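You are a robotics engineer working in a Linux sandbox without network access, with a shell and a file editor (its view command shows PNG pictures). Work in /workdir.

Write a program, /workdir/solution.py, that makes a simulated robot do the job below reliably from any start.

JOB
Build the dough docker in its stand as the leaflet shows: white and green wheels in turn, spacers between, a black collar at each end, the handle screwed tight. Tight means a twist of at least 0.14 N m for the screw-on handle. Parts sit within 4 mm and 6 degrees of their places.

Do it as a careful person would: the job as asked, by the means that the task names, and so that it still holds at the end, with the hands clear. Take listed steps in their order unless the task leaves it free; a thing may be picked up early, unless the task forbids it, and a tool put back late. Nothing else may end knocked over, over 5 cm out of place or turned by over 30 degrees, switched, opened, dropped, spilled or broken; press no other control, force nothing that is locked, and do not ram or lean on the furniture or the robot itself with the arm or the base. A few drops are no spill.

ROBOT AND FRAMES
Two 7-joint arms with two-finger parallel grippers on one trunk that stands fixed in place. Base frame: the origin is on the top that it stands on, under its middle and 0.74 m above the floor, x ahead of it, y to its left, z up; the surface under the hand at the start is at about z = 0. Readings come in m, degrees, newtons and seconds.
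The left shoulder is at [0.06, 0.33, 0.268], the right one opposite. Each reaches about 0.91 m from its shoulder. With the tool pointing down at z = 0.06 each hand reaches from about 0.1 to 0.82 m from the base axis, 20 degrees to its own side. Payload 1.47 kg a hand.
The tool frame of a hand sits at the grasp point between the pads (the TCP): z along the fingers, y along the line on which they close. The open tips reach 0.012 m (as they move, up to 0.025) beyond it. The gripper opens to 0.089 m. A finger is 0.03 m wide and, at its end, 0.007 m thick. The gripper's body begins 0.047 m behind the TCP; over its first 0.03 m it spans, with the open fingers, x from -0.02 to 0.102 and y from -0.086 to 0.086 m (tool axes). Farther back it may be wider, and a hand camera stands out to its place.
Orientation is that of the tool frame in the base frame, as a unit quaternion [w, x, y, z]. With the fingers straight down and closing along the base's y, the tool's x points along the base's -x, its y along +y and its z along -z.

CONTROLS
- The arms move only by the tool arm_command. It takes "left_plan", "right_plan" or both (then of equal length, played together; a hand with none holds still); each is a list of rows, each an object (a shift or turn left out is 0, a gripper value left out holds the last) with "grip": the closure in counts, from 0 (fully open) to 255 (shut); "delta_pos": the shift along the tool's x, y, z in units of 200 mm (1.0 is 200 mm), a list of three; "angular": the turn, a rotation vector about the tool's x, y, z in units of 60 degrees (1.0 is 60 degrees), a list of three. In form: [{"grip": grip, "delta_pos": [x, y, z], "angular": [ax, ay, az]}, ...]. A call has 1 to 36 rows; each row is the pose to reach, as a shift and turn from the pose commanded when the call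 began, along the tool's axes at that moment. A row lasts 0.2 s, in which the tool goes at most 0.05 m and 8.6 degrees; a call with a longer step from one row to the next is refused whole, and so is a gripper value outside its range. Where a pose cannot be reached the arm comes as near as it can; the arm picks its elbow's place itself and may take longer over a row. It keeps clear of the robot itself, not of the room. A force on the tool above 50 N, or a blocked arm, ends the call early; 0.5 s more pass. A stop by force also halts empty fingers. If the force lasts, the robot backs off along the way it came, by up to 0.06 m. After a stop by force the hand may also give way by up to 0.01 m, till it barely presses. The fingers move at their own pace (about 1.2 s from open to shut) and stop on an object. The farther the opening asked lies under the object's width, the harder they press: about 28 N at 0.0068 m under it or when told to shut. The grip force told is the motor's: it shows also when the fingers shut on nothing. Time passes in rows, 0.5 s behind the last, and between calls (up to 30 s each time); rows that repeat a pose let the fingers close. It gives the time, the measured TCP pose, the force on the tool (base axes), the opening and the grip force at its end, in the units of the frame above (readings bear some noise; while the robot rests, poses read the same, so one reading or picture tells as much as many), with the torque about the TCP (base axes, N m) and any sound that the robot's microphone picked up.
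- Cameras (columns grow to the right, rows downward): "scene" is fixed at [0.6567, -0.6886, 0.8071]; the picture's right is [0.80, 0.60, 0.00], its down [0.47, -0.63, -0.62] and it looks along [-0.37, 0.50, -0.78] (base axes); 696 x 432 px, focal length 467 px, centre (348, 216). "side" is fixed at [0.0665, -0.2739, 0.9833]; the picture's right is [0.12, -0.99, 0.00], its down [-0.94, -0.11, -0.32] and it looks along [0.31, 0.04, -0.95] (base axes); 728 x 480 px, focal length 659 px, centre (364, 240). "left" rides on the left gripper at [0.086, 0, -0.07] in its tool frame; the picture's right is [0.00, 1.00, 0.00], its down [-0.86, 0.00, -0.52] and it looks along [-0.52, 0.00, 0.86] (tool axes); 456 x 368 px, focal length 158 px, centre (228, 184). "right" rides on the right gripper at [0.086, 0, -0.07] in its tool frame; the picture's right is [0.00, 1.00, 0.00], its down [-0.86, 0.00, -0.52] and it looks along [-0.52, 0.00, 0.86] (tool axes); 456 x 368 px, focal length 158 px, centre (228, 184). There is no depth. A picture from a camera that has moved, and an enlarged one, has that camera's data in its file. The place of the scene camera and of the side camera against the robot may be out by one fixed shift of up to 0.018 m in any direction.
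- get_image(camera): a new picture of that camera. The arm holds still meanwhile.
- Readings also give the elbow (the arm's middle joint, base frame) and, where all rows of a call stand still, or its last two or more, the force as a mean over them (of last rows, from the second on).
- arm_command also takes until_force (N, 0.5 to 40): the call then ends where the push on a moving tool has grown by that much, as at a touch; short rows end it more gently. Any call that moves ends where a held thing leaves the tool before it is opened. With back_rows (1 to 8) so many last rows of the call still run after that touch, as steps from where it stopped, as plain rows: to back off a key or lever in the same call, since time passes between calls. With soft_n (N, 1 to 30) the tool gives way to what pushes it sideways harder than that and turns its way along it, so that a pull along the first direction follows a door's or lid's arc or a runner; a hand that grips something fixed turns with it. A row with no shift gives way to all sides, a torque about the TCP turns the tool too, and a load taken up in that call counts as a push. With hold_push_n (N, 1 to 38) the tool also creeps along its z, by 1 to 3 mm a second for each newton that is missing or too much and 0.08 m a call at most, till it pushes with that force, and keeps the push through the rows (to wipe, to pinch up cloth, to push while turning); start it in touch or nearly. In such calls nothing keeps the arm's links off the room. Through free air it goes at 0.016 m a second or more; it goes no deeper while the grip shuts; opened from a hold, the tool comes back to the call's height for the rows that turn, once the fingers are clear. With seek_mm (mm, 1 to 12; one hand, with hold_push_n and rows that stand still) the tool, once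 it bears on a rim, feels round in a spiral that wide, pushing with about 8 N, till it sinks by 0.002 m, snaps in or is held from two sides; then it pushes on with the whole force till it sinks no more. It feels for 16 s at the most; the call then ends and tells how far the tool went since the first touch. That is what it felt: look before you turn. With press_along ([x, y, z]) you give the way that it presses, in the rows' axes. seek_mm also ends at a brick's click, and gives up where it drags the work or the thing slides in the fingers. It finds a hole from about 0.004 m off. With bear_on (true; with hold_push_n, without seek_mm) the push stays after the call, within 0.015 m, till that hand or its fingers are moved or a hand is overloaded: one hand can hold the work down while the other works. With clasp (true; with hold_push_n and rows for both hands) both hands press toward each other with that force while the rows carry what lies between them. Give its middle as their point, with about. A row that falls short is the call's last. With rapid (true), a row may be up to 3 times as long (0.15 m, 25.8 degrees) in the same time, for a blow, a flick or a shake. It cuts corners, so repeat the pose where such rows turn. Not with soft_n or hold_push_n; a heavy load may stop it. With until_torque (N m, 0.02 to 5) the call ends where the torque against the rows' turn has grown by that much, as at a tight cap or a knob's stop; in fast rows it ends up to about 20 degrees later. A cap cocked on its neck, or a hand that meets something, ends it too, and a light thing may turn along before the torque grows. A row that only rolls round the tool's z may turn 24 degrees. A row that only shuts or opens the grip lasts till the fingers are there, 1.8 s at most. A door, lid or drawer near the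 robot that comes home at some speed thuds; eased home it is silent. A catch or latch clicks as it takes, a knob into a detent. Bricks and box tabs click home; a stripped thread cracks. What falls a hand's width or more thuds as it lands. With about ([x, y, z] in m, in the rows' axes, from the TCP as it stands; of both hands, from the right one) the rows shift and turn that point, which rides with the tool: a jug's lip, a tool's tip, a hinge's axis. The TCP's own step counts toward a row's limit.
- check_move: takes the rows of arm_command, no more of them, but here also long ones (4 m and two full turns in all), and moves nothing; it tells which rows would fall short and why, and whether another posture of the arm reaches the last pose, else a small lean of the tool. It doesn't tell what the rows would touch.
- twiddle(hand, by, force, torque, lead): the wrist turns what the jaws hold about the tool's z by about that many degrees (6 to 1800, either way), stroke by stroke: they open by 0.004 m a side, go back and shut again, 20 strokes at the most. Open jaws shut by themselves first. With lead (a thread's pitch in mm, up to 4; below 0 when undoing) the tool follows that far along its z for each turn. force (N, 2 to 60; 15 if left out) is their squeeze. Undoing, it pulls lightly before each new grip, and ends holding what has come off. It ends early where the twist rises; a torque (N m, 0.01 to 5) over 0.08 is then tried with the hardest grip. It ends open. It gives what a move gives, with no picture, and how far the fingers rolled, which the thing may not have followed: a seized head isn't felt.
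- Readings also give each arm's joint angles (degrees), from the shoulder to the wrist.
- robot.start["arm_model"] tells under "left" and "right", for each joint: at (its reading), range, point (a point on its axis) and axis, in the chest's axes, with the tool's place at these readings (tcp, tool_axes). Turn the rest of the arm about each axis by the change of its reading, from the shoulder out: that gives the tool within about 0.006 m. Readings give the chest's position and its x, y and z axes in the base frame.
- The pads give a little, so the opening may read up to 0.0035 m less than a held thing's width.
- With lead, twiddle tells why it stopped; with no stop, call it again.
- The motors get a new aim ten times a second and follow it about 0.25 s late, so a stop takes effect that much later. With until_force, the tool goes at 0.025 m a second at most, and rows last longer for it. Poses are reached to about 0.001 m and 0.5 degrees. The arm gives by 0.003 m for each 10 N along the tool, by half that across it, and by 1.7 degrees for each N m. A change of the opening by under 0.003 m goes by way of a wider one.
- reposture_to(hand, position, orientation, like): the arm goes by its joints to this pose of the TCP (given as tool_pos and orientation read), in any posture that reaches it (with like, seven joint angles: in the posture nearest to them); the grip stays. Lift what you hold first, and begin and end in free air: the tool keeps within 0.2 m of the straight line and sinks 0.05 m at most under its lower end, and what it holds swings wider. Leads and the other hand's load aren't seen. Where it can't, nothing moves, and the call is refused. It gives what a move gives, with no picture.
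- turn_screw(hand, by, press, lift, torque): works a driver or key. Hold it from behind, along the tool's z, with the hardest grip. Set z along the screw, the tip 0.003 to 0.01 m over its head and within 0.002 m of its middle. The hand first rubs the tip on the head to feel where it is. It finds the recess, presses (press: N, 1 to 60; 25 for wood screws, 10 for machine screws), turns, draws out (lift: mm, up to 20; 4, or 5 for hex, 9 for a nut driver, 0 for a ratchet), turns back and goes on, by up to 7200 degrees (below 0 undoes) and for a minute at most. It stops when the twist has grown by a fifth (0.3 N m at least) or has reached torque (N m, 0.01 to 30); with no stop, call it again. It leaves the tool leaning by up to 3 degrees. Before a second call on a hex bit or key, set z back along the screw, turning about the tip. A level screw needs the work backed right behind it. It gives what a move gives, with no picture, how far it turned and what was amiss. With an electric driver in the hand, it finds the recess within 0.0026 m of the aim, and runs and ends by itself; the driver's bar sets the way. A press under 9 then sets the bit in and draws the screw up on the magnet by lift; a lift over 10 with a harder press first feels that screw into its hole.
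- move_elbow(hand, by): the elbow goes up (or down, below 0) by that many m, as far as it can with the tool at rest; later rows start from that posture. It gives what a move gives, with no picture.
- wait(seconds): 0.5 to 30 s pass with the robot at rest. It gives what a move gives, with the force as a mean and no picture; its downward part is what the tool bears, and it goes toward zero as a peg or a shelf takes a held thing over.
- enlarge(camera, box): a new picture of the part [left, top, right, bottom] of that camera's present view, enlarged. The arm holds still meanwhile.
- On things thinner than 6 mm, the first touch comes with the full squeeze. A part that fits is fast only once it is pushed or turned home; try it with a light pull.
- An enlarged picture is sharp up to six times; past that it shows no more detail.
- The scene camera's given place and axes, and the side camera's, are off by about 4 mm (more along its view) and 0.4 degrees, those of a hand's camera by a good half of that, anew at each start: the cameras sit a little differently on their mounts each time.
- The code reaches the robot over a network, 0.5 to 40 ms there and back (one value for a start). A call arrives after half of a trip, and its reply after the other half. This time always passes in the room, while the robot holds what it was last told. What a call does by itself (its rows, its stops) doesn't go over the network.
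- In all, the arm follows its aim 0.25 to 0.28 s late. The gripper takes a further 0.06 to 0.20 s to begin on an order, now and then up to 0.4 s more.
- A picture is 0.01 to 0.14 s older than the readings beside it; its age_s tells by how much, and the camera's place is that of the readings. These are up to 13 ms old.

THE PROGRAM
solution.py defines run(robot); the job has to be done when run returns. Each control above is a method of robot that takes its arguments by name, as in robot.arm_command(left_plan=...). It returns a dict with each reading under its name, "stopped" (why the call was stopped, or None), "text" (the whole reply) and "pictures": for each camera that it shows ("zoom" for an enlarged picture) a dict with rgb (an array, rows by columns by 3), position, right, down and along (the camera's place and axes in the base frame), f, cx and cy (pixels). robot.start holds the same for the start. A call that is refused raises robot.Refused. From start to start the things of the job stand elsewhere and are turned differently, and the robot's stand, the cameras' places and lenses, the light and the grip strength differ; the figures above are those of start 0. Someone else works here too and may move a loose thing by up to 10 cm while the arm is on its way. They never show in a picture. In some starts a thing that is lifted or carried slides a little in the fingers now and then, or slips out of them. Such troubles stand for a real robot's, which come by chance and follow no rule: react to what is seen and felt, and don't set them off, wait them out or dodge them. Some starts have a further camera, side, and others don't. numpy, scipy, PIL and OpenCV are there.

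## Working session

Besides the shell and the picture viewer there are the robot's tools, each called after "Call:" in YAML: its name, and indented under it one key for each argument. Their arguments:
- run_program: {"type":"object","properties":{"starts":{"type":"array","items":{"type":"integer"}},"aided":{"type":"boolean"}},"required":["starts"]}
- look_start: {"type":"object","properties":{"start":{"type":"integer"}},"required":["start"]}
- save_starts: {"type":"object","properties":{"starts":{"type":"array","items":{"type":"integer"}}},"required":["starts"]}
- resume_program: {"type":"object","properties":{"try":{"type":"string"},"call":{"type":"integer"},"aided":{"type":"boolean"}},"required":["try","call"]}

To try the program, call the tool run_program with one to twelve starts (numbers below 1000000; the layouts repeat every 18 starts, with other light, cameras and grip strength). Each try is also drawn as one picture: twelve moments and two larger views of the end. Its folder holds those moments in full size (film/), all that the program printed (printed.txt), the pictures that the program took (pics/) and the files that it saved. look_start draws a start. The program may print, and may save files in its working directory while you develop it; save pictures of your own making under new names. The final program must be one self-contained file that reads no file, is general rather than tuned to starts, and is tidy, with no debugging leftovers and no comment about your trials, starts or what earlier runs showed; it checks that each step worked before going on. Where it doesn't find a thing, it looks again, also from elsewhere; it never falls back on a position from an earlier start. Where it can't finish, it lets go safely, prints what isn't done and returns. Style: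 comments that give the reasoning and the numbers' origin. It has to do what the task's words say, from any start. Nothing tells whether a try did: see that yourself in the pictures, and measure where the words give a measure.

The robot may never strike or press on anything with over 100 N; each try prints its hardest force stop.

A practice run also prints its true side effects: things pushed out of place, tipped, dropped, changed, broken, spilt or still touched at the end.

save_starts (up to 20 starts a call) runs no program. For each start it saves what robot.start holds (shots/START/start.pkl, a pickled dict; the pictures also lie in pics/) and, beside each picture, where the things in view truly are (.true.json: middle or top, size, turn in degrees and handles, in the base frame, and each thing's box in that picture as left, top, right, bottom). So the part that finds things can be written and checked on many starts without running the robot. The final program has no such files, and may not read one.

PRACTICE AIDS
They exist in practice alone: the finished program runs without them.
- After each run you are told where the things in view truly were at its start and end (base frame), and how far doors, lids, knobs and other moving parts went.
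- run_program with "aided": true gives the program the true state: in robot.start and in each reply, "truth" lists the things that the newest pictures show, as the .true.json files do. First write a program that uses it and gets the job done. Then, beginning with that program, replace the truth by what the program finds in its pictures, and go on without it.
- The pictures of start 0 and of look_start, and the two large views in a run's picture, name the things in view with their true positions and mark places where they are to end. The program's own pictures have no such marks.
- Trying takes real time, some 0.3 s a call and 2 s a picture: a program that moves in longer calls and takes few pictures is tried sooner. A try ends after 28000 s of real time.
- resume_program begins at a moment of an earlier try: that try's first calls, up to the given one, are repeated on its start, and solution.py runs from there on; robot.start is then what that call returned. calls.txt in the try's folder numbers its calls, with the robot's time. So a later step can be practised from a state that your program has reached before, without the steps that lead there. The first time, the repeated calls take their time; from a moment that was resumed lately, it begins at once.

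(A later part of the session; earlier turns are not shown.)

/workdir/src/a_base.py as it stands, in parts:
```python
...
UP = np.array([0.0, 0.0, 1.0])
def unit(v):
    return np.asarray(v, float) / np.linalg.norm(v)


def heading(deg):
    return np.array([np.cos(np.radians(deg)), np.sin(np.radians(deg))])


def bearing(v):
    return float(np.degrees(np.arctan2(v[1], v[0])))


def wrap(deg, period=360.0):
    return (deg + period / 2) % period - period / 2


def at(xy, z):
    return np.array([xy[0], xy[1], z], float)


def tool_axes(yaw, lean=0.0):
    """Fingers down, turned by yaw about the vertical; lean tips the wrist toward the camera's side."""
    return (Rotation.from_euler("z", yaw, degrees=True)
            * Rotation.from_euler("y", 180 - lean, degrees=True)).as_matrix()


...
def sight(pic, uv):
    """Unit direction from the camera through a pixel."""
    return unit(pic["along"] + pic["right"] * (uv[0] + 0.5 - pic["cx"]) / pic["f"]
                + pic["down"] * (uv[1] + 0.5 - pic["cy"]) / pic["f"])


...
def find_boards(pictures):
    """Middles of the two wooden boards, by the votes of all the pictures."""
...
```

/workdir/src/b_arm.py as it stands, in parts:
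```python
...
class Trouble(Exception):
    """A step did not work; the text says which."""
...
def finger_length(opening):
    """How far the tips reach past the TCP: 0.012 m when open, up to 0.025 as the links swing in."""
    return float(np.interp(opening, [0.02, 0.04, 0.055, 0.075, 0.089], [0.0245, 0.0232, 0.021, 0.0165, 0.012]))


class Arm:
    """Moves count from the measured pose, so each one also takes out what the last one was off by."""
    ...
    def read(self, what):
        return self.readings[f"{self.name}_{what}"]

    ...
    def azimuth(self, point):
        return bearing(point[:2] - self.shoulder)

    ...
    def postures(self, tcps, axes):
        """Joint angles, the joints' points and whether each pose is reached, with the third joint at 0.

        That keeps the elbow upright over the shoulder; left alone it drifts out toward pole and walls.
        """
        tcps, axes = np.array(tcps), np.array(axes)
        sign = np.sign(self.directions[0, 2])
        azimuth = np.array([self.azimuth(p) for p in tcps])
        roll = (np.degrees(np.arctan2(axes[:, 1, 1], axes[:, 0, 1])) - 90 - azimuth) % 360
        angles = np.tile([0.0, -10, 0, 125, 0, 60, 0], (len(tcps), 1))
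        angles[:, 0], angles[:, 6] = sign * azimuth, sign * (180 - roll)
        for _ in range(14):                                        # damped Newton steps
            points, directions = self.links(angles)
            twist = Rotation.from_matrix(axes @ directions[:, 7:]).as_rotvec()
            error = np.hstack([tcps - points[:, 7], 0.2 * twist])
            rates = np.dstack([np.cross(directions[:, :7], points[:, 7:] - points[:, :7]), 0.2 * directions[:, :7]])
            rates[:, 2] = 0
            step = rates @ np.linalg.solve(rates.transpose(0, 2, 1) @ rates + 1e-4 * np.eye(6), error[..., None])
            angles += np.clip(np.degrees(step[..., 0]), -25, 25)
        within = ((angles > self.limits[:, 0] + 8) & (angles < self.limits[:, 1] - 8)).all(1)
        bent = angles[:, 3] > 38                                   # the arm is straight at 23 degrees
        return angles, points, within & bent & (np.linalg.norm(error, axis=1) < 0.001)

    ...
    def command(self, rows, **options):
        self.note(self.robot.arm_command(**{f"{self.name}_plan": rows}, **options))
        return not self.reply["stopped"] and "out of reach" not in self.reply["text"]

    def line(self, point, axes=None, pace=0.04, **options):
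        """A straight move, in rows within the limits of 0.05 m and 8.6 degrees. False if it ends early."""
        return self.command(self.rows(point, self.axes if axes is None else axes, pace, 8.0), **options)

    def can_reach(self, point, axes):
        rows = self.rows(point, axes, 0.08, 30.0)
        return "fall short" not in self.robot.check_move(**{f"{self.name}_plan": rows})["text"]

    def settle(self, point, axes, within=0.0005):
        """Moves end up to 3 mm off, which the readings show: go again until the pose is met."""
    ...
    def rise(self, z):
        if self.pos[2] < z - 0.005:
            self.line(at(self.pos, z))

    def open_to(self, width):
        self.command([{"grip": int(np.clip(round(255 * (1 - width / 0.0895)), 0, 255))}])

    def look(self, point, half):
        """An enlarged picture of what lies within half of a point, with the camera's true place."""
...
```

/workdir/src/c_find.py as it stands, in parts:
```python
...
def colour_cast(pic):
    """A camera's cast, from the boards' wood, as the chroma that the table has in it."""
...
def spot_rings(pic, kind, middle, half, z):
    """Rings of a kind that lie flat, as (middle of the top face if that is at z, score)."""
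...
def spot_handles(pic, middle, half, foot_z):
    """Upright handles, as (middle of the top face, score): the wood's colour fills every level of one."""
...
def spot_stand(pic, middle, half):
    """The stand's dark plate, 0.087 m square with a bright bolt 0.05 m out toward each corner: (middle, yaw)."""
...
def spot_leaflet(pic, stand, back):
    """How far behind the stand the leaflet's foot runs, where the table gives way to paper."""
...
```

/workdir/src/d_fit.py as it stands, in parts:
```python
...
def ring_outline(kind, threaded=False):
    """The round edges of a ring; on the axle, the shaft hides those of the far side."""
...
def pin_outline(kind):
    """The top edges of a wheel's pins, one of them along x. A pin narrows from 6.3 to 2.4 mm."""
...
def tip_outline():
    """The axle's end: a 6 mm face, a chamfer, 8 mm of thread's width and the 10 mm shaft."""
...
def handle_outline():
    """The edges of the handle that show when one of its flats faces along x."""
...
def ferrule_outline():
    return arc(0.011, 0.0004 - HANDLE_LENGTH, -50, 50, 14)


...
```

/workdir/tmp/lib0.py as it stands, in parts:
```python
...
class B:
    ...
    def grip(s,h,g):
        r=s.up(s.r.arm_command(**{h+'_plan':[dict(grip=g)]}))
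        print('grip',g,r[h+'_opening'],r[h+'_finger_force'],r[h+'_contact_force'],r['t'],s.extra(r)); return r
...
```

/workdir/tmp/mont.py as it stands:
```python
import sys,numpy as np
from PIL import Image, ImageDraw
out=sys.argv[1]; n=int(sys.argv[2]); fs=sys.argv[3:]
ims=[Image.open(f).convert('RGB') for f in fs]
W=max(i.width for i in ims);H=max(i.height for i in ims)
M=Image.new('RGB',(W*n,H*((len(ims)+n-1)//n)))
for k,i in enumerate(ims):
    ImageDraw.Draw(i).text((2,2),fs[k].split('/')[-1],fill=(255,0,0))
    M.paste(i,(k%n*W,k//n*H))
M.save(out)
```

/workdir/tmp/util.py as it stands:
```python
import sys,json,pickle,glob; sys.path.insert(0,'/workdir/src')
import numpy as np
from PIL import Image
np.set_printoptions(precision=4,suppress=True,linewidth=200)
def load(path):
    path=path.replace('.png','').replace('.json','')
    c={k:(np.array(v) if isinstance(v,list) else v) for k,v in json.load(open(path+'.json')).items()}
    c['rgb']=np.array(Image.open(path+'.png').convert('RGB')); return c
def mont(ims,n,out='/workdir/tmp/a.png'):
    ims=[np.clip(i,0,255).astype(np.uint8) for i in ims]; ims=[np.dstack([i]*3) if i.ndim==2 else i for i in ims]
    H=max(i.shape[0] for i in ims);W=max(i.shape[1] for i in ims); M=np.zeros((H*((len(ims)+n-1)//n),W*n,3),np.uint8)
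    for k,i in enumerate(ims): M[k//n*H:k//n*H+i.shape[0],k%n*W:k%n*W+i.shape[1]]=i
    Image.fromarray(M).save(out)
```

```bash
cd /workdir && python3 tmp/mont.py tmp/a.png 3 shots/9/pics/*scene.png shots/9/pics/*side.png shots/14/pics/*scene.png shots/14/pics/*side.png shots/2/pics/*scene.png shots/15/pics/*side.png shots/1/pics/*scene.png shots/13/pics/*scene.png shots/15/pics/*scene.png
```

```text
(no output)
```

View /workdir/tmp/a.png

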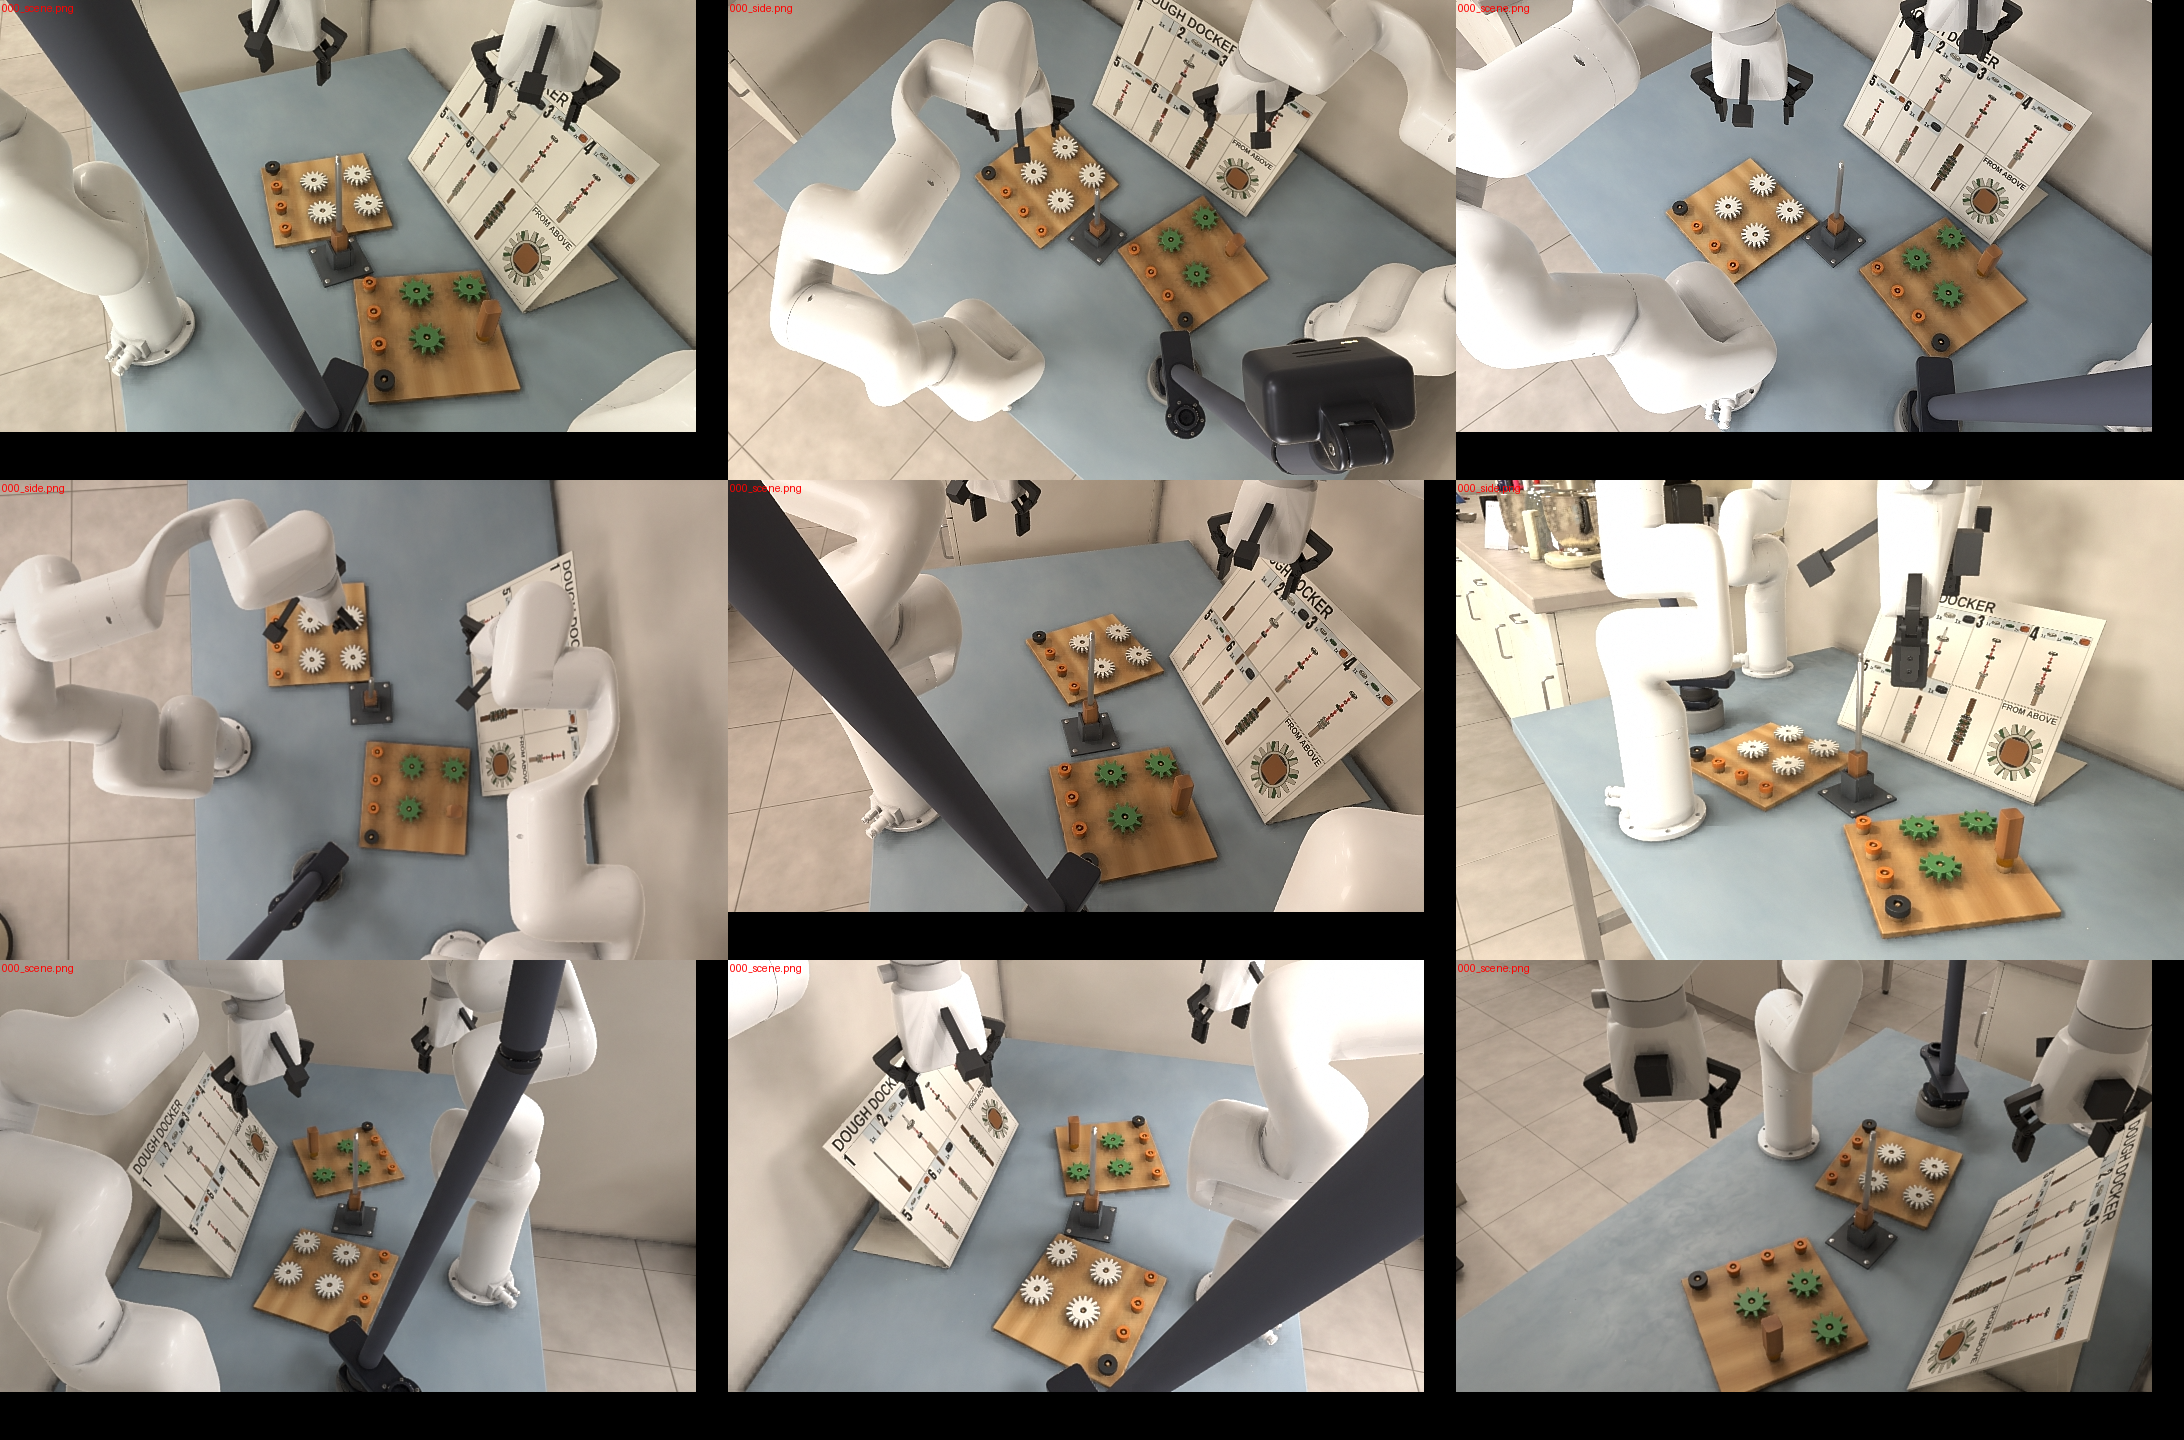

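```bash
cd /workdir/tmp && cat > t10.py <<'EOF'
from util import *
exec(''.join(open(f'/workdir/src/{n}.py').read() for n in('a_base',)))
obs={(14,'side'):[(318,392),(243,478)],(14,'scene'):[(480,405),(694,397)],(9,'side'):[(455,378),(545,448)],(1,'scene'):[(372,398),(518,100)],(9,'scene'):[(322,405),(62,0)],(15,'scene'):[(490,100),(500,0)],(0,'scene'):[(298,88),(272,0)]}
C={}
for s in obs:
    p=dict(pickle.load(open(f'../shots/{s[0]}/start.pkl','rb'))['pictures'][s[1]])
    for k in('position','right','down','along'): p[k]=np.array(p[k])
    C[s]=p
def res(x):
    a=np.array([x[0],x[1],.1]); d=unit([x[2],x[3],1]); r=[]
    for s in obs:
        for uv in obs[s]:
            v=sight(C[s],uv); r.append((C[s]['position']-a)@unit(np.cross(v,d)))
    return r
x=least_squares(res,[0,0,-.3,0]); print(x.x,np.array(x.fun)*1000)
EOF
python3 t10.py
```

```text
[-0.0056 -0.0018 -0.2623 -0.0011] [12.0485 10.7097  0.8546 -0.0736 -2.2194  1.7425  8.8147  5.1974  9.9047  5.5379 -6.3944 -5.9825  2.1925  3.828 ]
```

```bash
cd /workdir && python3 - <<'EOF'
s=open('/workdir/src/b_arm.py').read()
s=s.replace("(angles > self.limits[:, 0] + 8) & (angles < self.limits[:, 1] - 8)","(angles > self.limits[:, 0] + 3) & (angles < self.limits[:, 1] - 3)")
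s=s.replace('''        return angles, points, within & bent''','''        within &= np.abs(angles[:, 6]) < 160
        return angles, points, within & bent''')
open('/workdir/src/b_arm.py','w').write(s)
EOF
cat > src/e_bench.py <<'EOF'


# ---------------------------------------------------------------- what stands where, and how to get at it

SEAT_Z, TIP_Z = 0.080, 0.239             # the axle's shoulder for the first collar; its end
HOVER_Z = 0.32                           # TCP height for travel: a held handle clears the axle by 0.025 m
LEANS = (0, 10, -10, 20, -20, 30, -30)


class Part:
    """A loose part: the middle of its top face and, if known, the bearing of a pin or a flat."""

    def __init__(self, kind, top, score=1.0, spin=None):
        self.kind, self.top, self.score, self.spin = kind, top, score, spin
        if kind == "handle":
            self.width, self.height, self.pitch = 2 * HANDLE_HALF, HANDLE_LENGTH, 90.0
        else:
            outer, _, self.height, pins = RINGS[kind]
            self.width, self.pitch = 2 * outer, 360.0 / pins if pins else None

    @property
    def opening(self):
        return self.width + 0.018

    def yaws(self):
        """Tool yaws that put each pad on a flat of the handle or on two pins of a wheel."""
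        if self.pitch is None or self.spin is None:
            return np.arange(0, 360, 15.0)
        return self.spin + np.arange(0, 360, self.pitch) + (0 if self.kind == "handle" else 90 + self.pitch / 2)

    def grasp(self, axes):
        """The TCP for a grip. The tips end 2.5 mm under a ring on its peg, or 2 mm over what it lies on."""
        if self.kind == "handle":
            return self.top - (0, 0, 0.02)
        bottom = self.top[2] - self.height
        lowest = bottom - 0.0025 if abs(bottom - PEG_Z) < 0.003 else bottom + 0.002
        lowest += 0.012 * abs(axes[2, 0])                       # a leaning finger's corner hangs lower
        past = (self.top[2] - self.height / 2 - lowest) / -axes[2, 2]
        return self.top - (0, 0, self.height / 2) - axes[:, 2] * (finger_length(self.width) - past)


def hand_balls(opening):
    """The hand as balls (x, y, z, radius) in tool axes, after the data sheet and the scene pictures."""
    balls = [(0.086, 0, -0.07, 0.021), (0.06, 0, -0.105, 0.012), (-0.058, 0, -0.10, 0.032),
             (0, 0, -0.07, 0.024), (0, 0, -0.11, 0.045), (0, 0, -0.16, 0.048), (0, 0, -0.21, 0.05)]
    for side in (-1, 1):
        y = side * opening / 2
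        balls += [(x, y + side * 0.004, finger_length(opening) - 0.004, 0.005) for x in (-0.011, 0, 0.011)]
        balls += [(0, y + side * 0.008, -0.005, 0.015), (0, y + side * 0.02, -0.04, 0.02),
                  (0, side * 0.045, -0.075, 0.026)]
    return np.array(balls)


class Bench:
    """The stand, the leaflet and the loose parts as last seen, and the clearance of poses among them."""

    def __init__(self, arms):
        self.arms = arms
        self.stand = self.back = self.leaflet = None            # back: from the stand toward the leaflet
        self.stack_z = SEAT_Z
        self.parts = []

    def posts(self, spare):
        """Upright obstacles as rows of (x, y, radius, top, the gap wanted)."""
        posts = [(0, 0, 0.05, 0.06, 0.008)] + [(x, 0, 0.027, 0.11, 0.008) for x in (-0.06, 0, 0.05)]   # trunk
        posts += [(*arm.shoulder, 0.06, 0.33, 0.015) for arm in self.arms]
        if self.stand is not None:
            posts += [(*self.stand, radius, top, 0.02) for radius, top in
                      ((0.005, TIP_Z), (0.028, self.stack_z), (0.035, 0.045))]
        posts += [(*part.top[:2], 0.016 if part.kind == "handle" else part.width / 2, part.top[2],
                   0.02 if part.kind == "handle" else 0.008) for part in self.parts if part is not spare]
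        return np.array(posts)

    def clearance(self, arm, tcps, axes, opening, spare=None):
        """For each pose the least gap, as a share of the gap wanted and at most 1; -1 if out of reach."""
        tcps, axes = np.array(tcps), np.array(axes)
        _, joints, reached = arm.postures(tcps, axes)
        hand = hand_balls(opening)
        wrist, elbow = joints[:, 4:5], joints[:, 3:4]
        forearm = wrist + np.array([0, 0.25, 0.5, 1])[:, None] * (elbow - wrist)
        middles = np.concatenate([tcps[:, None] + hand[:, :3] @ axes.transpose(0, 2, 1), forearm], 1)
        radii = np.r_[hand[:, 3], 0.052, 0.055, 0.055, 0.075]
        x, y, radius, top, wanted = self.posts(spare).T
        aside = np.maximum(np.hypot(middles[..., :1] - x, middles[..., 1:2] - y) - radius, 0)
        gaps = [((np.hypot(aside, np.maximum(middles[..., 2:] - top, 0)) - radii[:, None]) / wanted).min(2)]
        mast = np.linalg.norm(np.cross(middles - (0, 0, 0.1), unit([-0.26, 0, 1])), axis=-1)   # it leans back
        gaps.append((mast - 0.018 - radii) / 0.03)
        if self.leaflet is not None:                             # it leans 30 degrees, up to a wall 0.15 m behind
            ahead = self.leaflet - (middles[..., :2] - self.stand) @ self.back
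            gaps.append((np.minimum(0.866 * ahead + 0.5 * middles[..., 2], ahead + 0.15) - radii) / 0.025)
        return np.where(reached, np.clip(np.min(gaps, (0, 2)), -1, 1), -1)

    def rank(self, arm, poses, opening, spare=None):
        """Poses (TCP, axes) that the arm can come down to from above, as (merit, TCP, axes), the best first."""
        tcps, axes = np.array([p for p, _ in poses]), np.array([a for _, a in poses])
        above = np.array([at(p, max(p[2], HOVER_Z)) for p in tcps])
        clear = np.minimum(self.clearance(arm, tcps, axes, opening, spare),
                           self.clearance(arm, above, axes, opening, spare))
        angles, joints, _ = arm.postures(above, axes)
        lean = np.degrees(np.arccos(np.clip(-axes[:, 2, 2], -1, 1)))
        elbow_out = np.linalg.norm(joints[:, 3, :2] - arm.shoulder, axis=1) * (angles[:, 1] < 0)
        merit = (clear - lean / 100 - (angles[:, 6] / 150) ** 2 * 0.2
                 - np.maximum(elbow_out - 0.19, 0) * 5)          # a wall may stand 0.25 m behind the shoulder
        return [(merit[i], tcps[i], axes[i]) for i in np.argsort(-merit) if clear[i] > 0.1]

    def grips(self, arm, part):
        leans = LEANS[:1] if part.kind == "handle" else LEANS
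        frames = [tool_axes(yaw, lean) for yaw in part.yaws() for lean in leans]
        return self.rank(arm, [(part.grasp(axes), axes) for axes in frames], part.opening, part)
EOF
cat > tmp/t11.py <<'EOF'
from util import *
exec(''.join(open(f'/workdir/src/{n}.py').read() for n in('a_base','b_arm','c_find','d_fit','e_bench')))
import time
L=pickle.load(open('layouts.pkl','rb')); N={'end collar':'collar','spacer':'spacer','fine pin wheel':'white','coarse pin wheel':'green','screw-on handle':'handle'}
for s in range(18):
    S=pickle.load(open(f'../shots/{s}/start.pkl','rb')); arms=[Arm(None,n,S) for n in('left','right')]
    B=find_boards(S['pictures'].values()); mid=np.mean(B,0); b=Bench(arms)
    p=dict(S['pictures']['side'])
    st=None
    for c in S['pictures']:
        p=dict(S['pictures'][c])
        for k in('position','right','down','along'): p[k]=np.array(p[k])
        p['cast']=colour_cast(p); st=spot_stand(p,mid,.15)
        if st: break
    u=unit(B[0]-B[1]); back=np.array([-u[1],u[0]]); back*=np.sign(back@mid)
    if st: b.stand=st[0]; b.back=max(map(heading,st[1]+90*np.arange(4)),key=lambda h:h@back)
    else: b.stand=mid; b.back=back
    b.leaflet=.21; b.stack_z=.2
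    b.parts=[Part(N[t['name']],at(t['centre'],t['foot_top_z'][1]),spin=t['yaw']) for t in L[s]]
    arms.sort(key=lambda a:a.radius(b.stand)); out=[]; t0=time.time()
    for part in b.parts:
        o=[]
        for a in arms:
            g=b.grips(a,part)
            o.append('%.2f/l%.0f'%(g[0][0],np.degrees(np.arcsin(g[0][2][2,0]))) if g else '--')
            if g and g[0][0]>.7: break
        if len(o)>1: out.append('%s r%.2f:%s'%(part.kind,arms[0].radius(part.top),','.join(o)))
    print(s,bool(st),b.stand.round(3),'r %.2f %.2f'%tuple(a.radius(b.stand) for a in arms),'%.1fs'%(time.time()-t0),' | '.join(out))
EOF
cd tmp && python3 t11.py
```

```text
0 True [ 0.34  -0.238] r 0.30 0.63 0.8s 
1 True [ 0.328 -0.232] r 0.29 0.62 0.8s 
2 True [0.34  0.163] r 0.33 0.57 1.0s 
3 True [0.341 0.15 ] r 0.33 0.56 1.1s green r0.37:0.69/l-0,0.75/l-0
4 True [ 0.217 -0.034] r 0.33 0.40 1.2s collar r0.12:0.70/l-30,0.77/l20 | spacer r0.11:0.68/l-30,0.76/l20 | spacer r0.13:0.70/l-30,0.94/l-0 | green r0.19:0.09/l-20,0.88/l10
5 True [ 0.336 -0.232] r 0.29 0.63 1.0s green r0.32:0.62/l-10,-- | collar r0.25:0.65/l-30,0.90/l-10
6 True [ 0.326 -0.218] r 0.29 0.61 1.0s 
7 True [ 0.32  -0.232] r 0.28 0.62 1.1s 
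8 True [ 0.342 -0.231] r 0.30 0.63 1.2s spacer r0.13:0.70/l-30,0.99/l-0 | spacer r0.14:0.70/l-30,1.00/l-0 | collar r0.15:0.70/l-30,0.98/l-0
9 True [0.31  0.122] r 0.33 0.52 1.0s green r0.50:0.46/l-0,0.52/l-0
10 True [0.332 0.145] r 0.33 0.55 0.8s spacer r0.32:0.69/l-30,0.60/l-30
11 True [0.343 0.158] r 0.33 0.56 0.9s 
12 True [ 0.367 -0.212] r 0.33 0.62 1.0s spacer r0.34:0.69/l-30,--
13 True [ 0.322 -0.223] r 0.28 0.61 1.0s spacer r0.14:0.70/l-30,1.00/l-0
14 True [0.322 0.176] r 0.30 0.57 0.7s green r0.49:-0.10/l30,-0.14/l-30
15 True [ 0.355 -0.235] r 0.31 0.64 2.5s collar r0.39:0.70/l-30,-- | white r0.30:--,1.00/l-0 | spacer r0.36:0.70/l-30,-- | spacer r0.32:0.25/l-30,-- | white r0.30:--,1.00/l-0 | spacer r0.30:--,-- | green r0.41:0.17/l-10,-- | spacer r0.14:--,0.36/l30 | white r0.21:--,1.00/l-0 | spacer r0.14:--,0.83/l-0 | green r0.38:0.69/l-30,-- | spacer r0.16:--,1.00/l-0 | white r0.22:--,1.00/l-0 | collar r0.17:--,--
16 True [ 0.348 -0.228] r 0.31 0.63 0.8s 
17 True [0.332 0.262] r 0.28 0.65 1.2s green r0.31:0.64/l-0,0.83/l-0 | spacer r0.16:0.70/l-30,0.76/l20
```

```bash
cd /workdir/tmp && cat >> t11.py <<'EOF'
    if s in (14,15,9,4):
        print('   back',b.back,B,st)
        for part in b.parts:
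            if part.kind in('green','handle'): print('    ',part.kind,part.top,'depth %.3f'%((part.top[:2]-b.stand)@b.back),'axle %.3f'%np.linalg.norm(part.top[:2]-b.stand),'handle %.3f'%np.linalg.norm((part.top-b.parts[-1].top)[:2]))
EOF
sed -i 's/for s in range(18)/for s in (4,9,14,15)/' t11.py; python3 t11.py | cut -c1-250
```

```text
4 True [ 0.217 -0.034] r 0.33 0.40 1.2s collar r0.12:0.70/l-30,0.77/l20 | spacer r0.11:0.68/l-30,0.76/l20 | spacer r0.13:0.70/l-30,0.94/l-0 | green r0.19:0.09/l-20,0.88/l10
   back [1. 0.] [array([ 0.25, -0.26]), array([0.29 , 0.175])] (array([ 0.217 , -0.0345]), np.float64(0.0))
     green [ 0.32  -0.198  0.03 ] depth 0.103 axle 0.193 handle 0.088
     green [ 0.243 -0.295  0.03 ] depth 0.026 axle 0.262 handle 0.088
     green [ 0.233 -0.208  0.03 ] depth 0.016 axle 0.174 handle 0.124
     handle [ 0.33  -0.285  0.095] depth 0.113 axle 0.275 handle 0.000
9 True [0.31  0.122] r 0.33 0.52 1.1s green r0.50:0.46/l-0,0.52/l-0
   back [ 0.6691 -0.7431] [array([ 0.235, -0.065]), array([0.44 , 0.215])] (array([0.3105, 0.122 ]), np.float64(42.0))
     green [ 0.318 -0.104  0.03 ] depth 0.173 axle 0.226 handle 0.087
     green [ 0.2   -0.069  0.03 ] depth 0.068 axle 0.221 handle 0.088
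     green [ 0.276 -0.027  0.03 ] depth 0.088 axle 0.153 handle 0.124
     handle [ 0.242 -0.146  0.095] depth 0.153 axle 0.277 handle 0.000
14 True [0.322 0.176] r 0.30 0.57 1.0s green r0.49:-0.10/l30,-0.14/l-30
   back [ 0.682  -0.7314] [array([ 0.25, -0.04]), array([0.36 , 0.355])] (array([0.322 , 0.1765]), np.float64(43.0))
     green [ 0.345 -0.068  0.03 ] depth 0.195 axle 0.246 handle 0.087
     green [ 0.223 -0.052  0.03 ] depth 0.100 axle 0.249 handle 0.087
     green [0.293 0.001 0.03 ] depth 0.109 axle 0.178 handle 0.123
     handle [ 0.276 -0.121  0.095] depth 0.186 axle 0.301 handle 0.000
15 True [ 0.355 -0.235] r 0.31 0.64 2.1s collar r0.39:0.70/l-30,-- | white r0.30:--,1.00/l-0 | spacer r0.36:0.70/l-30,-- | spacer r0.32:0.25/l-30,-- | white r0.30:--,1.00/l-0 | spacer r0.30:--,-- | green r0.41:0.17/l-10,-- | spacer r0.14:--,0.36/l30 
   back [-0.8572 -0.515 ] [array([ 0.47, -0.39]), array([ 0.18 , -0.165])] (array([ 0.355 , -0.2345]), np.float64(31.0))
     green [ 0.519 -0.305  0.03 ] depth -0.104 axle 0.179 handle 0.087
     green [ 0.465 -0.415  0.03 ] depth -0.001 axle 0.211 handle 0.087
     green [ 0.437 -0.333  0.03 ] depth -0.020 axle 0.128 handle 0.123
     handle [ 0.547 -0.387  0.095] depth -0.086 axle 0.245 handle 0.000
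```

```bash
cd /workdir && sed -i 's/^LEANS = .*/LEANS = (0, 10, -10, -20, -30)          # toward the camera only a little: it would see the part edge on/' src/e_bench.py && cat > src/f_job.py <<'EOF'


# ---------------------------------------------------------------- the job

ORDER = ["collar", "white"] + ["spacer", "green", "spacer", "white"] * 3 + ["collar"]       # from the leaflet
PITCH = 0.00125                          # of an 8 mm thread
TIGHT = 0.14


def upright_frame(arm):
    """Level axes whose y runs along the line on which the fingers close."""
    return Rotation.from_euler("z", arm.yaw, degrees=True).as_matrix()


def measure(pic, part, frame, reach, depth=0.0, tilt=0.0):
    """Fit a part's outline near its supposed place: (top, spin, axis, agreement)."""
    yaw = bearing(frame[:, 0])
    options = {"frame": frame, "tilt": tilt}
    if part.kind == "handle":
        facing = bearing((pic["position"] - part.top) @ frame)
        known = part.spin is not None
        top, spin, axis, score = fit(pic, part.top, ferrule_outline(), handle_outline(),
                                     facing + (wrap(part.spin - yaw - facing, 90) if known else 0),
                                     reach, depth, 4 if known else 44, **options)
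        return top, spin + yaw, axis, score
    outline = ring_outline(part.kind)
    top, spin, axis, score = fit(pic, part.top, outline, reach=reach, depth=depth, **options)
    if part.pitch:
        top, spin, axis, score = fit(pic, top, outline, pin_outline(part.kind), 0.0, 0.001, min(depth, 0.003),
                                     part.pitch / 2, **options)
    return top, spin + yaw, axis, score


class Job:
    def __init__(self, robot):
        self.robot = robot
        readings = dict(robot.start)
        self.arms = [Arm(robot, name, readings) for name in ("left", "right")]
        self.bench = Bench(self.arms)
        self.boards = []
        self.working = None
        self.fitted = 0

    # ------------------------------------------------------------ getting about and looking

    def park(self, arm):
        """Fold an arm up high over its own foot, on the side where it stood at the start."""
        arm.rise(HOVER_Z)
        arm.fly(at(arm.shoulder + 0.2 * heading(arm.home), 0.52), tool_axes(arm.home + 180))

    def use(self, arm):
        if arm is not self.working:
            self.park(*(other for other in self.arms if other is not arm))
            self.working = arm
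        arm.rise(HOVER_Z)
        if arm.tip is None and self.bench.stand is not None:
            self.calibrate(arm)

    def hover(self, arm, xy, z, yaws):
        """Go over a point, or as near to that as the arm comes freely."""
        places = [xy] + [xy + far * heading(a) for far in (0.07, 0.14) for a in range(0, 360, 45)]
        ranked = self.bench.rank(arm, [(at(p, z), tool_axes(yaw)) for p in places for yaw in yaws], 0.089)
        if not ranked:
            raise Trouble("there is no place to look from")
        arm.rise(HOVER_Z)
        arm.fly(*max(ranked, key=lambda r: r[0] - 3 * np.linalg.norm(r[1][:2] - xy))[1:])

    def take_stock(self, arm, middle, half):
        """Look at a square of the bench and put what is there in place of what was thought to be."""
        bench = self.bench
        pic = arm.look(at(middle, 0.03), 1.3 * half + 0.02)
        found = [Part("handle", top, score) for top, score in spot_handles(pic, middle, half, PEG_Z)]
        for kind, (_, _, thick, _) in RINGS.items():
            found += [Part(kind, top, score) for top, score in spot_rings(pic, kind, middle, half, PEG_Z + thick)]

        def hidden(part):
            sights = np.linspace(part.top, pic["position"], 80)
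            behind = (np.linalg.norm(sights[:, :2] - bench.stand, axis=1) < 0.035) & (sights[:, 2] < bench.stack_z + 0.02)
            return behind.any()

        def plausible(part):
            offset = part.top[:2] - bench.stand
            return (part.score > 0.5 and not hidden(part) and np.linalg.norm(part.top[:2]) > 0.07
                    and (bench.leaflet is None or offset @ bench.back < bench.leaflet))

        kept = [part for part in bench.parts if hidden(part) or np.abs(part.top[:2] - middle[:2]).max() > half - 0.015]
        fresh = [part for part in found if plausible(part)]
        bench.parts = fresh + [old for old in kept if not any(
            new.kind == old.kind and np.linalg.norm(new.top - old.top) < 0.025 for new in fresh)]
        return pic

    def survey(self):
        """Find the boards in the first pictures, then the stand between them and the leaflet behind."""
        bench = self.bench
        self.boards = find_boards(self.robot.start["pictures"].values())
        if len(self.boards) < 2:
            raise Trouble("the two boards of parts were not found")
        middle = np.mean(self.boards, 0)
        self.arms.sort(key=lambda arm: arm.radius(middle))
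        arm = self.arms[0]
        back = heading(bearing(self.boards[0] - self.boards[1]) + 90)
        back *= np.sign(back @ (middle - arm.shoulder))
        self.use(arm)
        for aside in (0, -40, 40):
            self.hover(arm, middle + 0.05 * back, 0.42, [bearing(-back) + aside])
            pic = arm.look(at(middle, 0), 0.42)
            arm.cast = pic["cast"] = colour_cast(pic)
            stand = spot_stand(pic, middle, 0.15)
            if stand is not None:
                bench.stand = stand[0]
                bench.back = max(map(heading, stand[1] + 90 * np.arange(4)), key=lambda way: way @ back)
                bench.leaflet = spot_leaflet(pic, bench.stand, bench.back)
                if bench.leaflet is not None:
                    break
        if bench.stand is None:
            raise Trouble("the stand was not found")
        self.calibrate(arm)
        for board in self.boards:
            self.hover(arm, board, HOVER_Z, np.arange(0, 360, 30))
            self.take_stock(arm, board, 0.17)

    def calibrate(self, arm):
        """See the axle's tip from several sides: that gives its place and the camera's true one on the hand."""
        bench, views = self.bench, []
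        guess = at(bench.stand, TIP_Z)

        def misses(x):
            return np.concatenate([np.cross(at(x, TIP_Z) - camera - axes @ x[2:], way) for camera, axes, way in views])

        for roll in (100, 260, 180, 60, 300):
            axes = tool_axes(arm.azimuth(guess) + roll)
            tcps = [guess - axes @ (x, 0, 0.038) for x in (-0.02, 0.035)]
            tcps = [tcp for _, tcp, _ in bench.rank(arm, [(tcp, axes) for tcp in tcps], 0.089)]
            if not tcps:
                continue
            arm.fly(at(tcps[0], HOVER_Z), axes)
            for tcp in tcps:
                arm.line(tcp, axes)
                pic = arm.look(guess - (0, 0, 0.008), 0.035)
                point, _, _, score = fit(pic, guess, tip_outline(), reach=0.012)
                if score > 0.2:
                    views.append((pic["position"], arm.axes, unit(point - pic["position"])))
            arm.rise(HOVER_Z)
            if len(views) >= 4:
                x = least_squares(lambda x: np.r_[misses(x), 0.02 * x[2:]] / 0.0003, np.r_[guess[:2], 0, 0, 0],
                                  loss="cauchy", x_scale=0.001).x
                if (np.linalg.norm(misses(x).reshape(-1, 3), axis=1) < 0.0005).sum() >= 4:
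                    arm.tip, arm.camera_shift = at(x, TIP_Z), x[2:]
                    bench.stand = x[:2]
                    return
        raise Trouble("the axle's tip could not be measured")

    # ------------------------------------------------------------ picking a part up

    def choose(self, kind):
        """A clearly seen part first, and of those the nearest to the axle, while the stack is still low."""
        for sweep in range(3):
            parts = [part for part in self.bench.parts if part.kind == kind]
            if parts:
                return min(parts, key=lambda p: np.linalg.norm(p.top[:2] - self.bench.stand) + max(0.8 - p.score, 0))
            for board in self.boards:
                self.hover(self.working, board, HOVER_Z, np.arange(0, 360, 30))
                self.take_stock(self.working, board, 0.2)
        raise Trouble(f"no {kind} was found")

    def plan(self, part):
        """(arm, TCP, axes) of the best grip; changing arms or turning the hand round costs a little."""
        options = []
        for arm in self.arms:
            axle = at(self.bench.stand, HOVER_Z)
            if arm is self.arms[0] or arm.postures([axle], [tool_axes(arm.azimuth(axle) + 180)])[2][0]:
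                for merit, tcp, axes in self.bench.grips(arm, part):
                    turn = Rotation.from_matrix(arm.axes.T @ axes).magnitude()
                    options.append((merit - 0.45 * (arm is not self.arms[0]) - 0.03 * turn, arm, tcp, axes))
        if not options:
            raise Trouble(f"the {part.kind} lies where no hand gets at it")
        return max(options, key=lambda option: option[0])[1:]

    def pick(self, kind):
        """Pick up a part of a kind. Gives the arm and the part, whose top is then in tool axes."""
        bench = self.bench
        part = self.choose(kind)
        arm, tcp, axes = self.plan(part)
        self.use(arm)
        arm.fly(at(tcp, HOVER_Z), axes)
        arm.open_to(part.opening)
        pic = self.take_stock(arm, part.top, 0.13)
        near = [p for p in bench.parts if p.kind == kind and np.linalg.norm(p.top - part.top) < 0.025]
        if not near:
            raise Trouble(f"the {kind} is no longer where it was")
        part = max(near, key=lambda p: p.score)
        part.top, part.spin, _, score = measure(pic, part, np.eye(3), 0.01)
        other, tcp, axes = self.plan(part)
        if other is not arm:
            raise Trouble(f"the {kind} needs the other hand")
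        if Rotation.from_matrix(arm.axes.T @ axes).magnitude() > np.radians(20):
            arm.fly(at(tcp, HOVER_Z), axes)
        if not arm.can_reach(tcp, axes):
            raise Trouble(f"the {kind} is out of reach")
        lean = np.degrees(np.arcsin(-axes[2, 0]))
        above = UP * (0.05 if kind == "handle" else 0.035)
        if not (arm.line(at(tcp, 0.135), axes) and arm.line(tcp + above, axes, until_force=8)):
            raise Trouble(f"the hand met something on its way down to the {kind}")
        pic = arm.look(part.top - (0, 0, 0.4 * part.height), 0.03 + 0.5 * max(part.width, part.height))
        part.top, part.spin, _, score = measure(pic, part, np.eye(3), 0.006, depth=0.006)
        if score < 0.3:
            raise Trouble(f"the {kind} is no longer where it was")
        yaw = min(part.yaws(), key=lambda y: abs(wrap(y - arm.yaw))) if part.pitch else arm.yaw
        axes = tool_axes(yaw, lean)
        tcp = part.grasp(axes)
        arm.settle(tcp + above, axes, 0.0008)
        if not arm.line(tcp, axes, until_force=8):
            raise Trouble(f"a finger met something beside the {kind}")
        arm.command([{"grip": 255}])
        bench.parts.remove(part)
        part.top = arm.axes.T @ (part.top - arm.pos)
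        self.check_hold(arm, part)
        arm.line(arm.pos + 0.025 * UP, pace=0.0125)
        arm.rise(HOVER_Z)
        self.check_hold(arm, part)
        return arm, part

    def check_hold(self, arm, part):
        """The pads give by up to 3.5 mm, and two pins a side make a wheel 1.5 mm narrower."""
        if not -0.005 < arm.read("opening") - part.width < 0.003:
            raise Trouble(f"the {part.kind} is not in the hand")

    # ------------------------------------------------------------ putting it on the axle

    def carry_to_axle(self, arm, part):
        """Bring a held part over the tip and see how it sits in the hand. Gives axes that hold it straight."""
        bench = self.bench
        lean = np.degrees(np.arcsin(-arm.axes[2, 0]))
        in_line = bearing(bench.back) + 90                       # the leaflet has a pin of each wheel this way
        if part.kind == "handle":
            yaws = [arm.azimuth(arm.tip) + 180]
        else:
            yaws = Part(part.kind, None, spin=in_line).yaws()
        over = arm.tip + (0, 0, part.height + 0.01)
        frames = [tool_axes(yaw, lean) for yaw in yaws]
        ranked = bench.rank(arm, [(over - axes @ part.top, axes) for axes in frames], part.width)
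        if not ranked:
            raise Trouble("the axle is out of reach")
        _, tcp, axes = ranked[0]
        arm.fly(at(tcp, HOVER_Z), axes)
        self.check_hold(arm, part)
        seen = Part(part.kind, arm.pos + arm.axes @ part.top, spin=arm.yaw)
        pic = arm.look(seen.top - (0, 0, 0.5 * part.height), 0.02 + 0.5 * max(part.width, part.height))
        top, spin, axis, score = measure(pic, seen, upright_frame(arm), 0.008, depth=0.012, tilt=8)
        if score < 0.25:
            raise Trouble(f"the {part.kind} was not seen in the hand")
        part.top = arm.axes.T @ (top - arm.pos)
        tilt = np.degrees(np.arcsin(axis[:2] @ heading(arm.yaw)))
        lean = np.degrees(np.arcsin(-arm.axes[2, 0])) + (tilt if abs(tilt) > 2 else 0)
        turn = wrap(in_line - spin, part.pitch) if part.kind in ("white", "green") else 0
        return tool_axes(arm.yaw + turn, lean)

    def thread(self, arm, part):
        """Lead a ring down the axle as far as the palm or the stack allows, and let it slide home."""
        bench = self.bench
        axes = self.carry_to_axle(arm, part)
        start = arm.tip + (0, 0, part.height + 0.005) - axes @ part.top
        arm.line(start + 0.004 * UP, axes)
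        arm.settle(start, axes)
        hang = max(finger_length(part.width) * -axes[2, 2] + 0.015 * abs(axes[2, 0]), start[2] - TIP_Z - 0.005)
        palm = TIP_Z - (0.042 + (arm.tip - start)[:2] @ axes[:2, 2]) / -axes[2, 2]     # the palm is 0.047 back
        arm.line(at(start, max(bench.stack_z + hang + 0.002, palm)), axes, until_force=8)
        self.check_hold(arm, part)
        if (arm.pos + arm.axes @ part.top)[2] > TIP_Z - 0.003:
            raise Trouble(f"the {part.kind} did not go on the axle")
        arm.open_to(part.opening)
        z = self.top_ring(arm, part)
        arm.rise(HOVER_Z)
        if abs(z - bench.stack_z - part.height) > 0.0035:
            print("ring height off", z)
        bench.stack_z += part.height

    def top_ring(self, arm, part):
        """The height at which a ring of this kind shows best on the axle."""
        seat = self.bench.stack_z + part.height
        pic = arm.look(at(arm.tip, seat), 0.05)
        top, _, _, score = fit(pic, at(arm.tip, seat), ring_outline(part.kind, threaded=True), reach=0.004)
        view = top - pic["position"]
        return seat + (arm.tip - top)[:2] @ view[:2] / (view[:2] @ view[:2]) * view[2]

    def screw_on(self, arm, part):
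        axes = self.carry_to_axle(arm, part)
        start = arm.tip + (0, 0, part.height + 0.004) - axes @ part.top
        arm.settle(start, axes)
        arm.line(start - 0.014 * UP, axes, pace=0.002, until_force=4)

    def build(self):
        self.survey()
        for kind in ORDER:
            self.thread(*self.pick(kind))
            self.fitted += 1
        self.screw_on(*self.pick("handle"))


def run(robot):
    Job(robot).build()
EOF
cat > src/z_dev.py <<'EOF'


# ---- development only
import time, pickle, copy
np.set_printoptions(precision=4, suppress=True, linewidth=200)
_calls = [0]
_fit = fit
def fit(pic, point, *a, **k):
    t0 = time.time(); r = _fit(pic, point, *a, **k)
    print('   fit', r[0], 'd', ((r[0] - point) * 1000).round(1), 'spin %.1f' % r[1], 'tilt %.1f' % np.degrees(np.arccos(min(1, r[2][2]))), 'score %.2f' % r[3], '%.1fs' % (time.time() - t0))
    return r
class _Robot:
    def __init__(s, r): s.r = r; s.start = r.start; s.Refused = r.Refused
    def __getattr__(s, n):
        def call(**k):
            try: r = getattr(s.r, n)(**k)
            except s.Refused as e: print('REFUSED', n, e); raise
            _calls[0] += 1
            h = k.get('hand') or k.get('camera') or ('left' if 'left_plan' in k else 'right')
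            ex = [l for l in r['text'].split('\n') if not l.startswith(('t:', 'left_', 'right_', 'chest'))]
            if n in ('enlarge', 'get_image'): print(_calls[0], n, h)
            elif n == 'check_move': print(_calls[0], n, r['text'][:200])
            else: print(_calls[0], n[:9], h[0], r['t'], r[h + '_tool_pos'], 'F', r[h + '_contact_force'], 'T', r[h + '_torque'][2], 'w', r[h + '_opening'], r[h + '_joint angles'] if n[0] == 'r' else '', ex or '')
            return r
        return call
def _wrap(cls, name):
    f = getattr(cls, name)
    def g(self, *a, **k):
        print('>>', name, *[getattr(x, 'kind', getattr(x, 'name', x)) for x in a if not isinstance(x, np.ndarray) or x.size < 4])
        if name == 'pick':
            st = copy.copy(self); st.robot = None; rs = [x.robot for x in self.arms]
            for x in self.arms: x.robot = None
            rd = self.arms[0].readings; rd['pictures'] = {}
            pickle.dump(st, open('state_%d.pkl' % _calls[0], 'wb'))
            for x, r in zip(self.arms, rs): x.robot = r
        try: r = f(self, *a, **k)
        except Trouble as e: print('!! TROUBLE', name, e); raise
        if name == 'calibrate': print('   tip', a[0].tip, 'shift', a[0].camera_shift * 1000)
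        if name == 'take_stock': print('   stock', ' '.join('%s%.2f' % (p.kind[0], p.score) for p in self.bench.parts))
        if name == 'survey': print('   stand', self.bench.stand, self.bench.back, self.bench.leaflet)
        if name == 'top_ring': print('   ring top', r, 'expected', self.bench.stack_z + a[1].height)
        if name == 'plan': print('   plan', r[0].name, r[1], 'roll %.0f' % ((bearing(r[2][:, 1]) - 90 - r[0].azimuth(r[1])) % 360), 'lean %.0f' % np.degrees(np.arcsin(-r[2][2, 0])))
        return r
    setattr(cls, name, g)
for _n in ('survey', 'calibrate', 'take_stock', 'pick', 'plan', 'carry_to_axle', 'thread', 'top_ring', 'screw_on', 'park'):
    if hasattr(Job, _n): _wrap(Job, _n)
_run = run
def run(robot):
    _run(_Robot(robot))
EOF
python3 - <<'EOF'
import sys; sys.path.insert(0,'/workdir/src')
exec(open('/workdir/src/a_base.py').read())
print(tool_axes(0,20), np.degrees(np.arcsin(-tool_axes(30,20)[2,0])))
EOF
```

```text
[[-0.93969262  0.          0.34202014]
 [ 0.          1.          0.        ]
 [-0.34202014  0.         -0.93969262]] 20.000000000000014
```

```bash
cd /workdir && cat > mk.sh <<'EOF'
#!/bin/bash
cd /workdir; cat src/a_base.py src/b_arm.py src/c_find.py src/d_fit.py src/e_bench.py src/f_job.py "$@" > solution.py; python3 -m py_compile solution.py; rm -rf __pycache__
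EOF
chmod +x mk.sh && ./mk.sh src/z_dev.py
```

```text
(no output)
```

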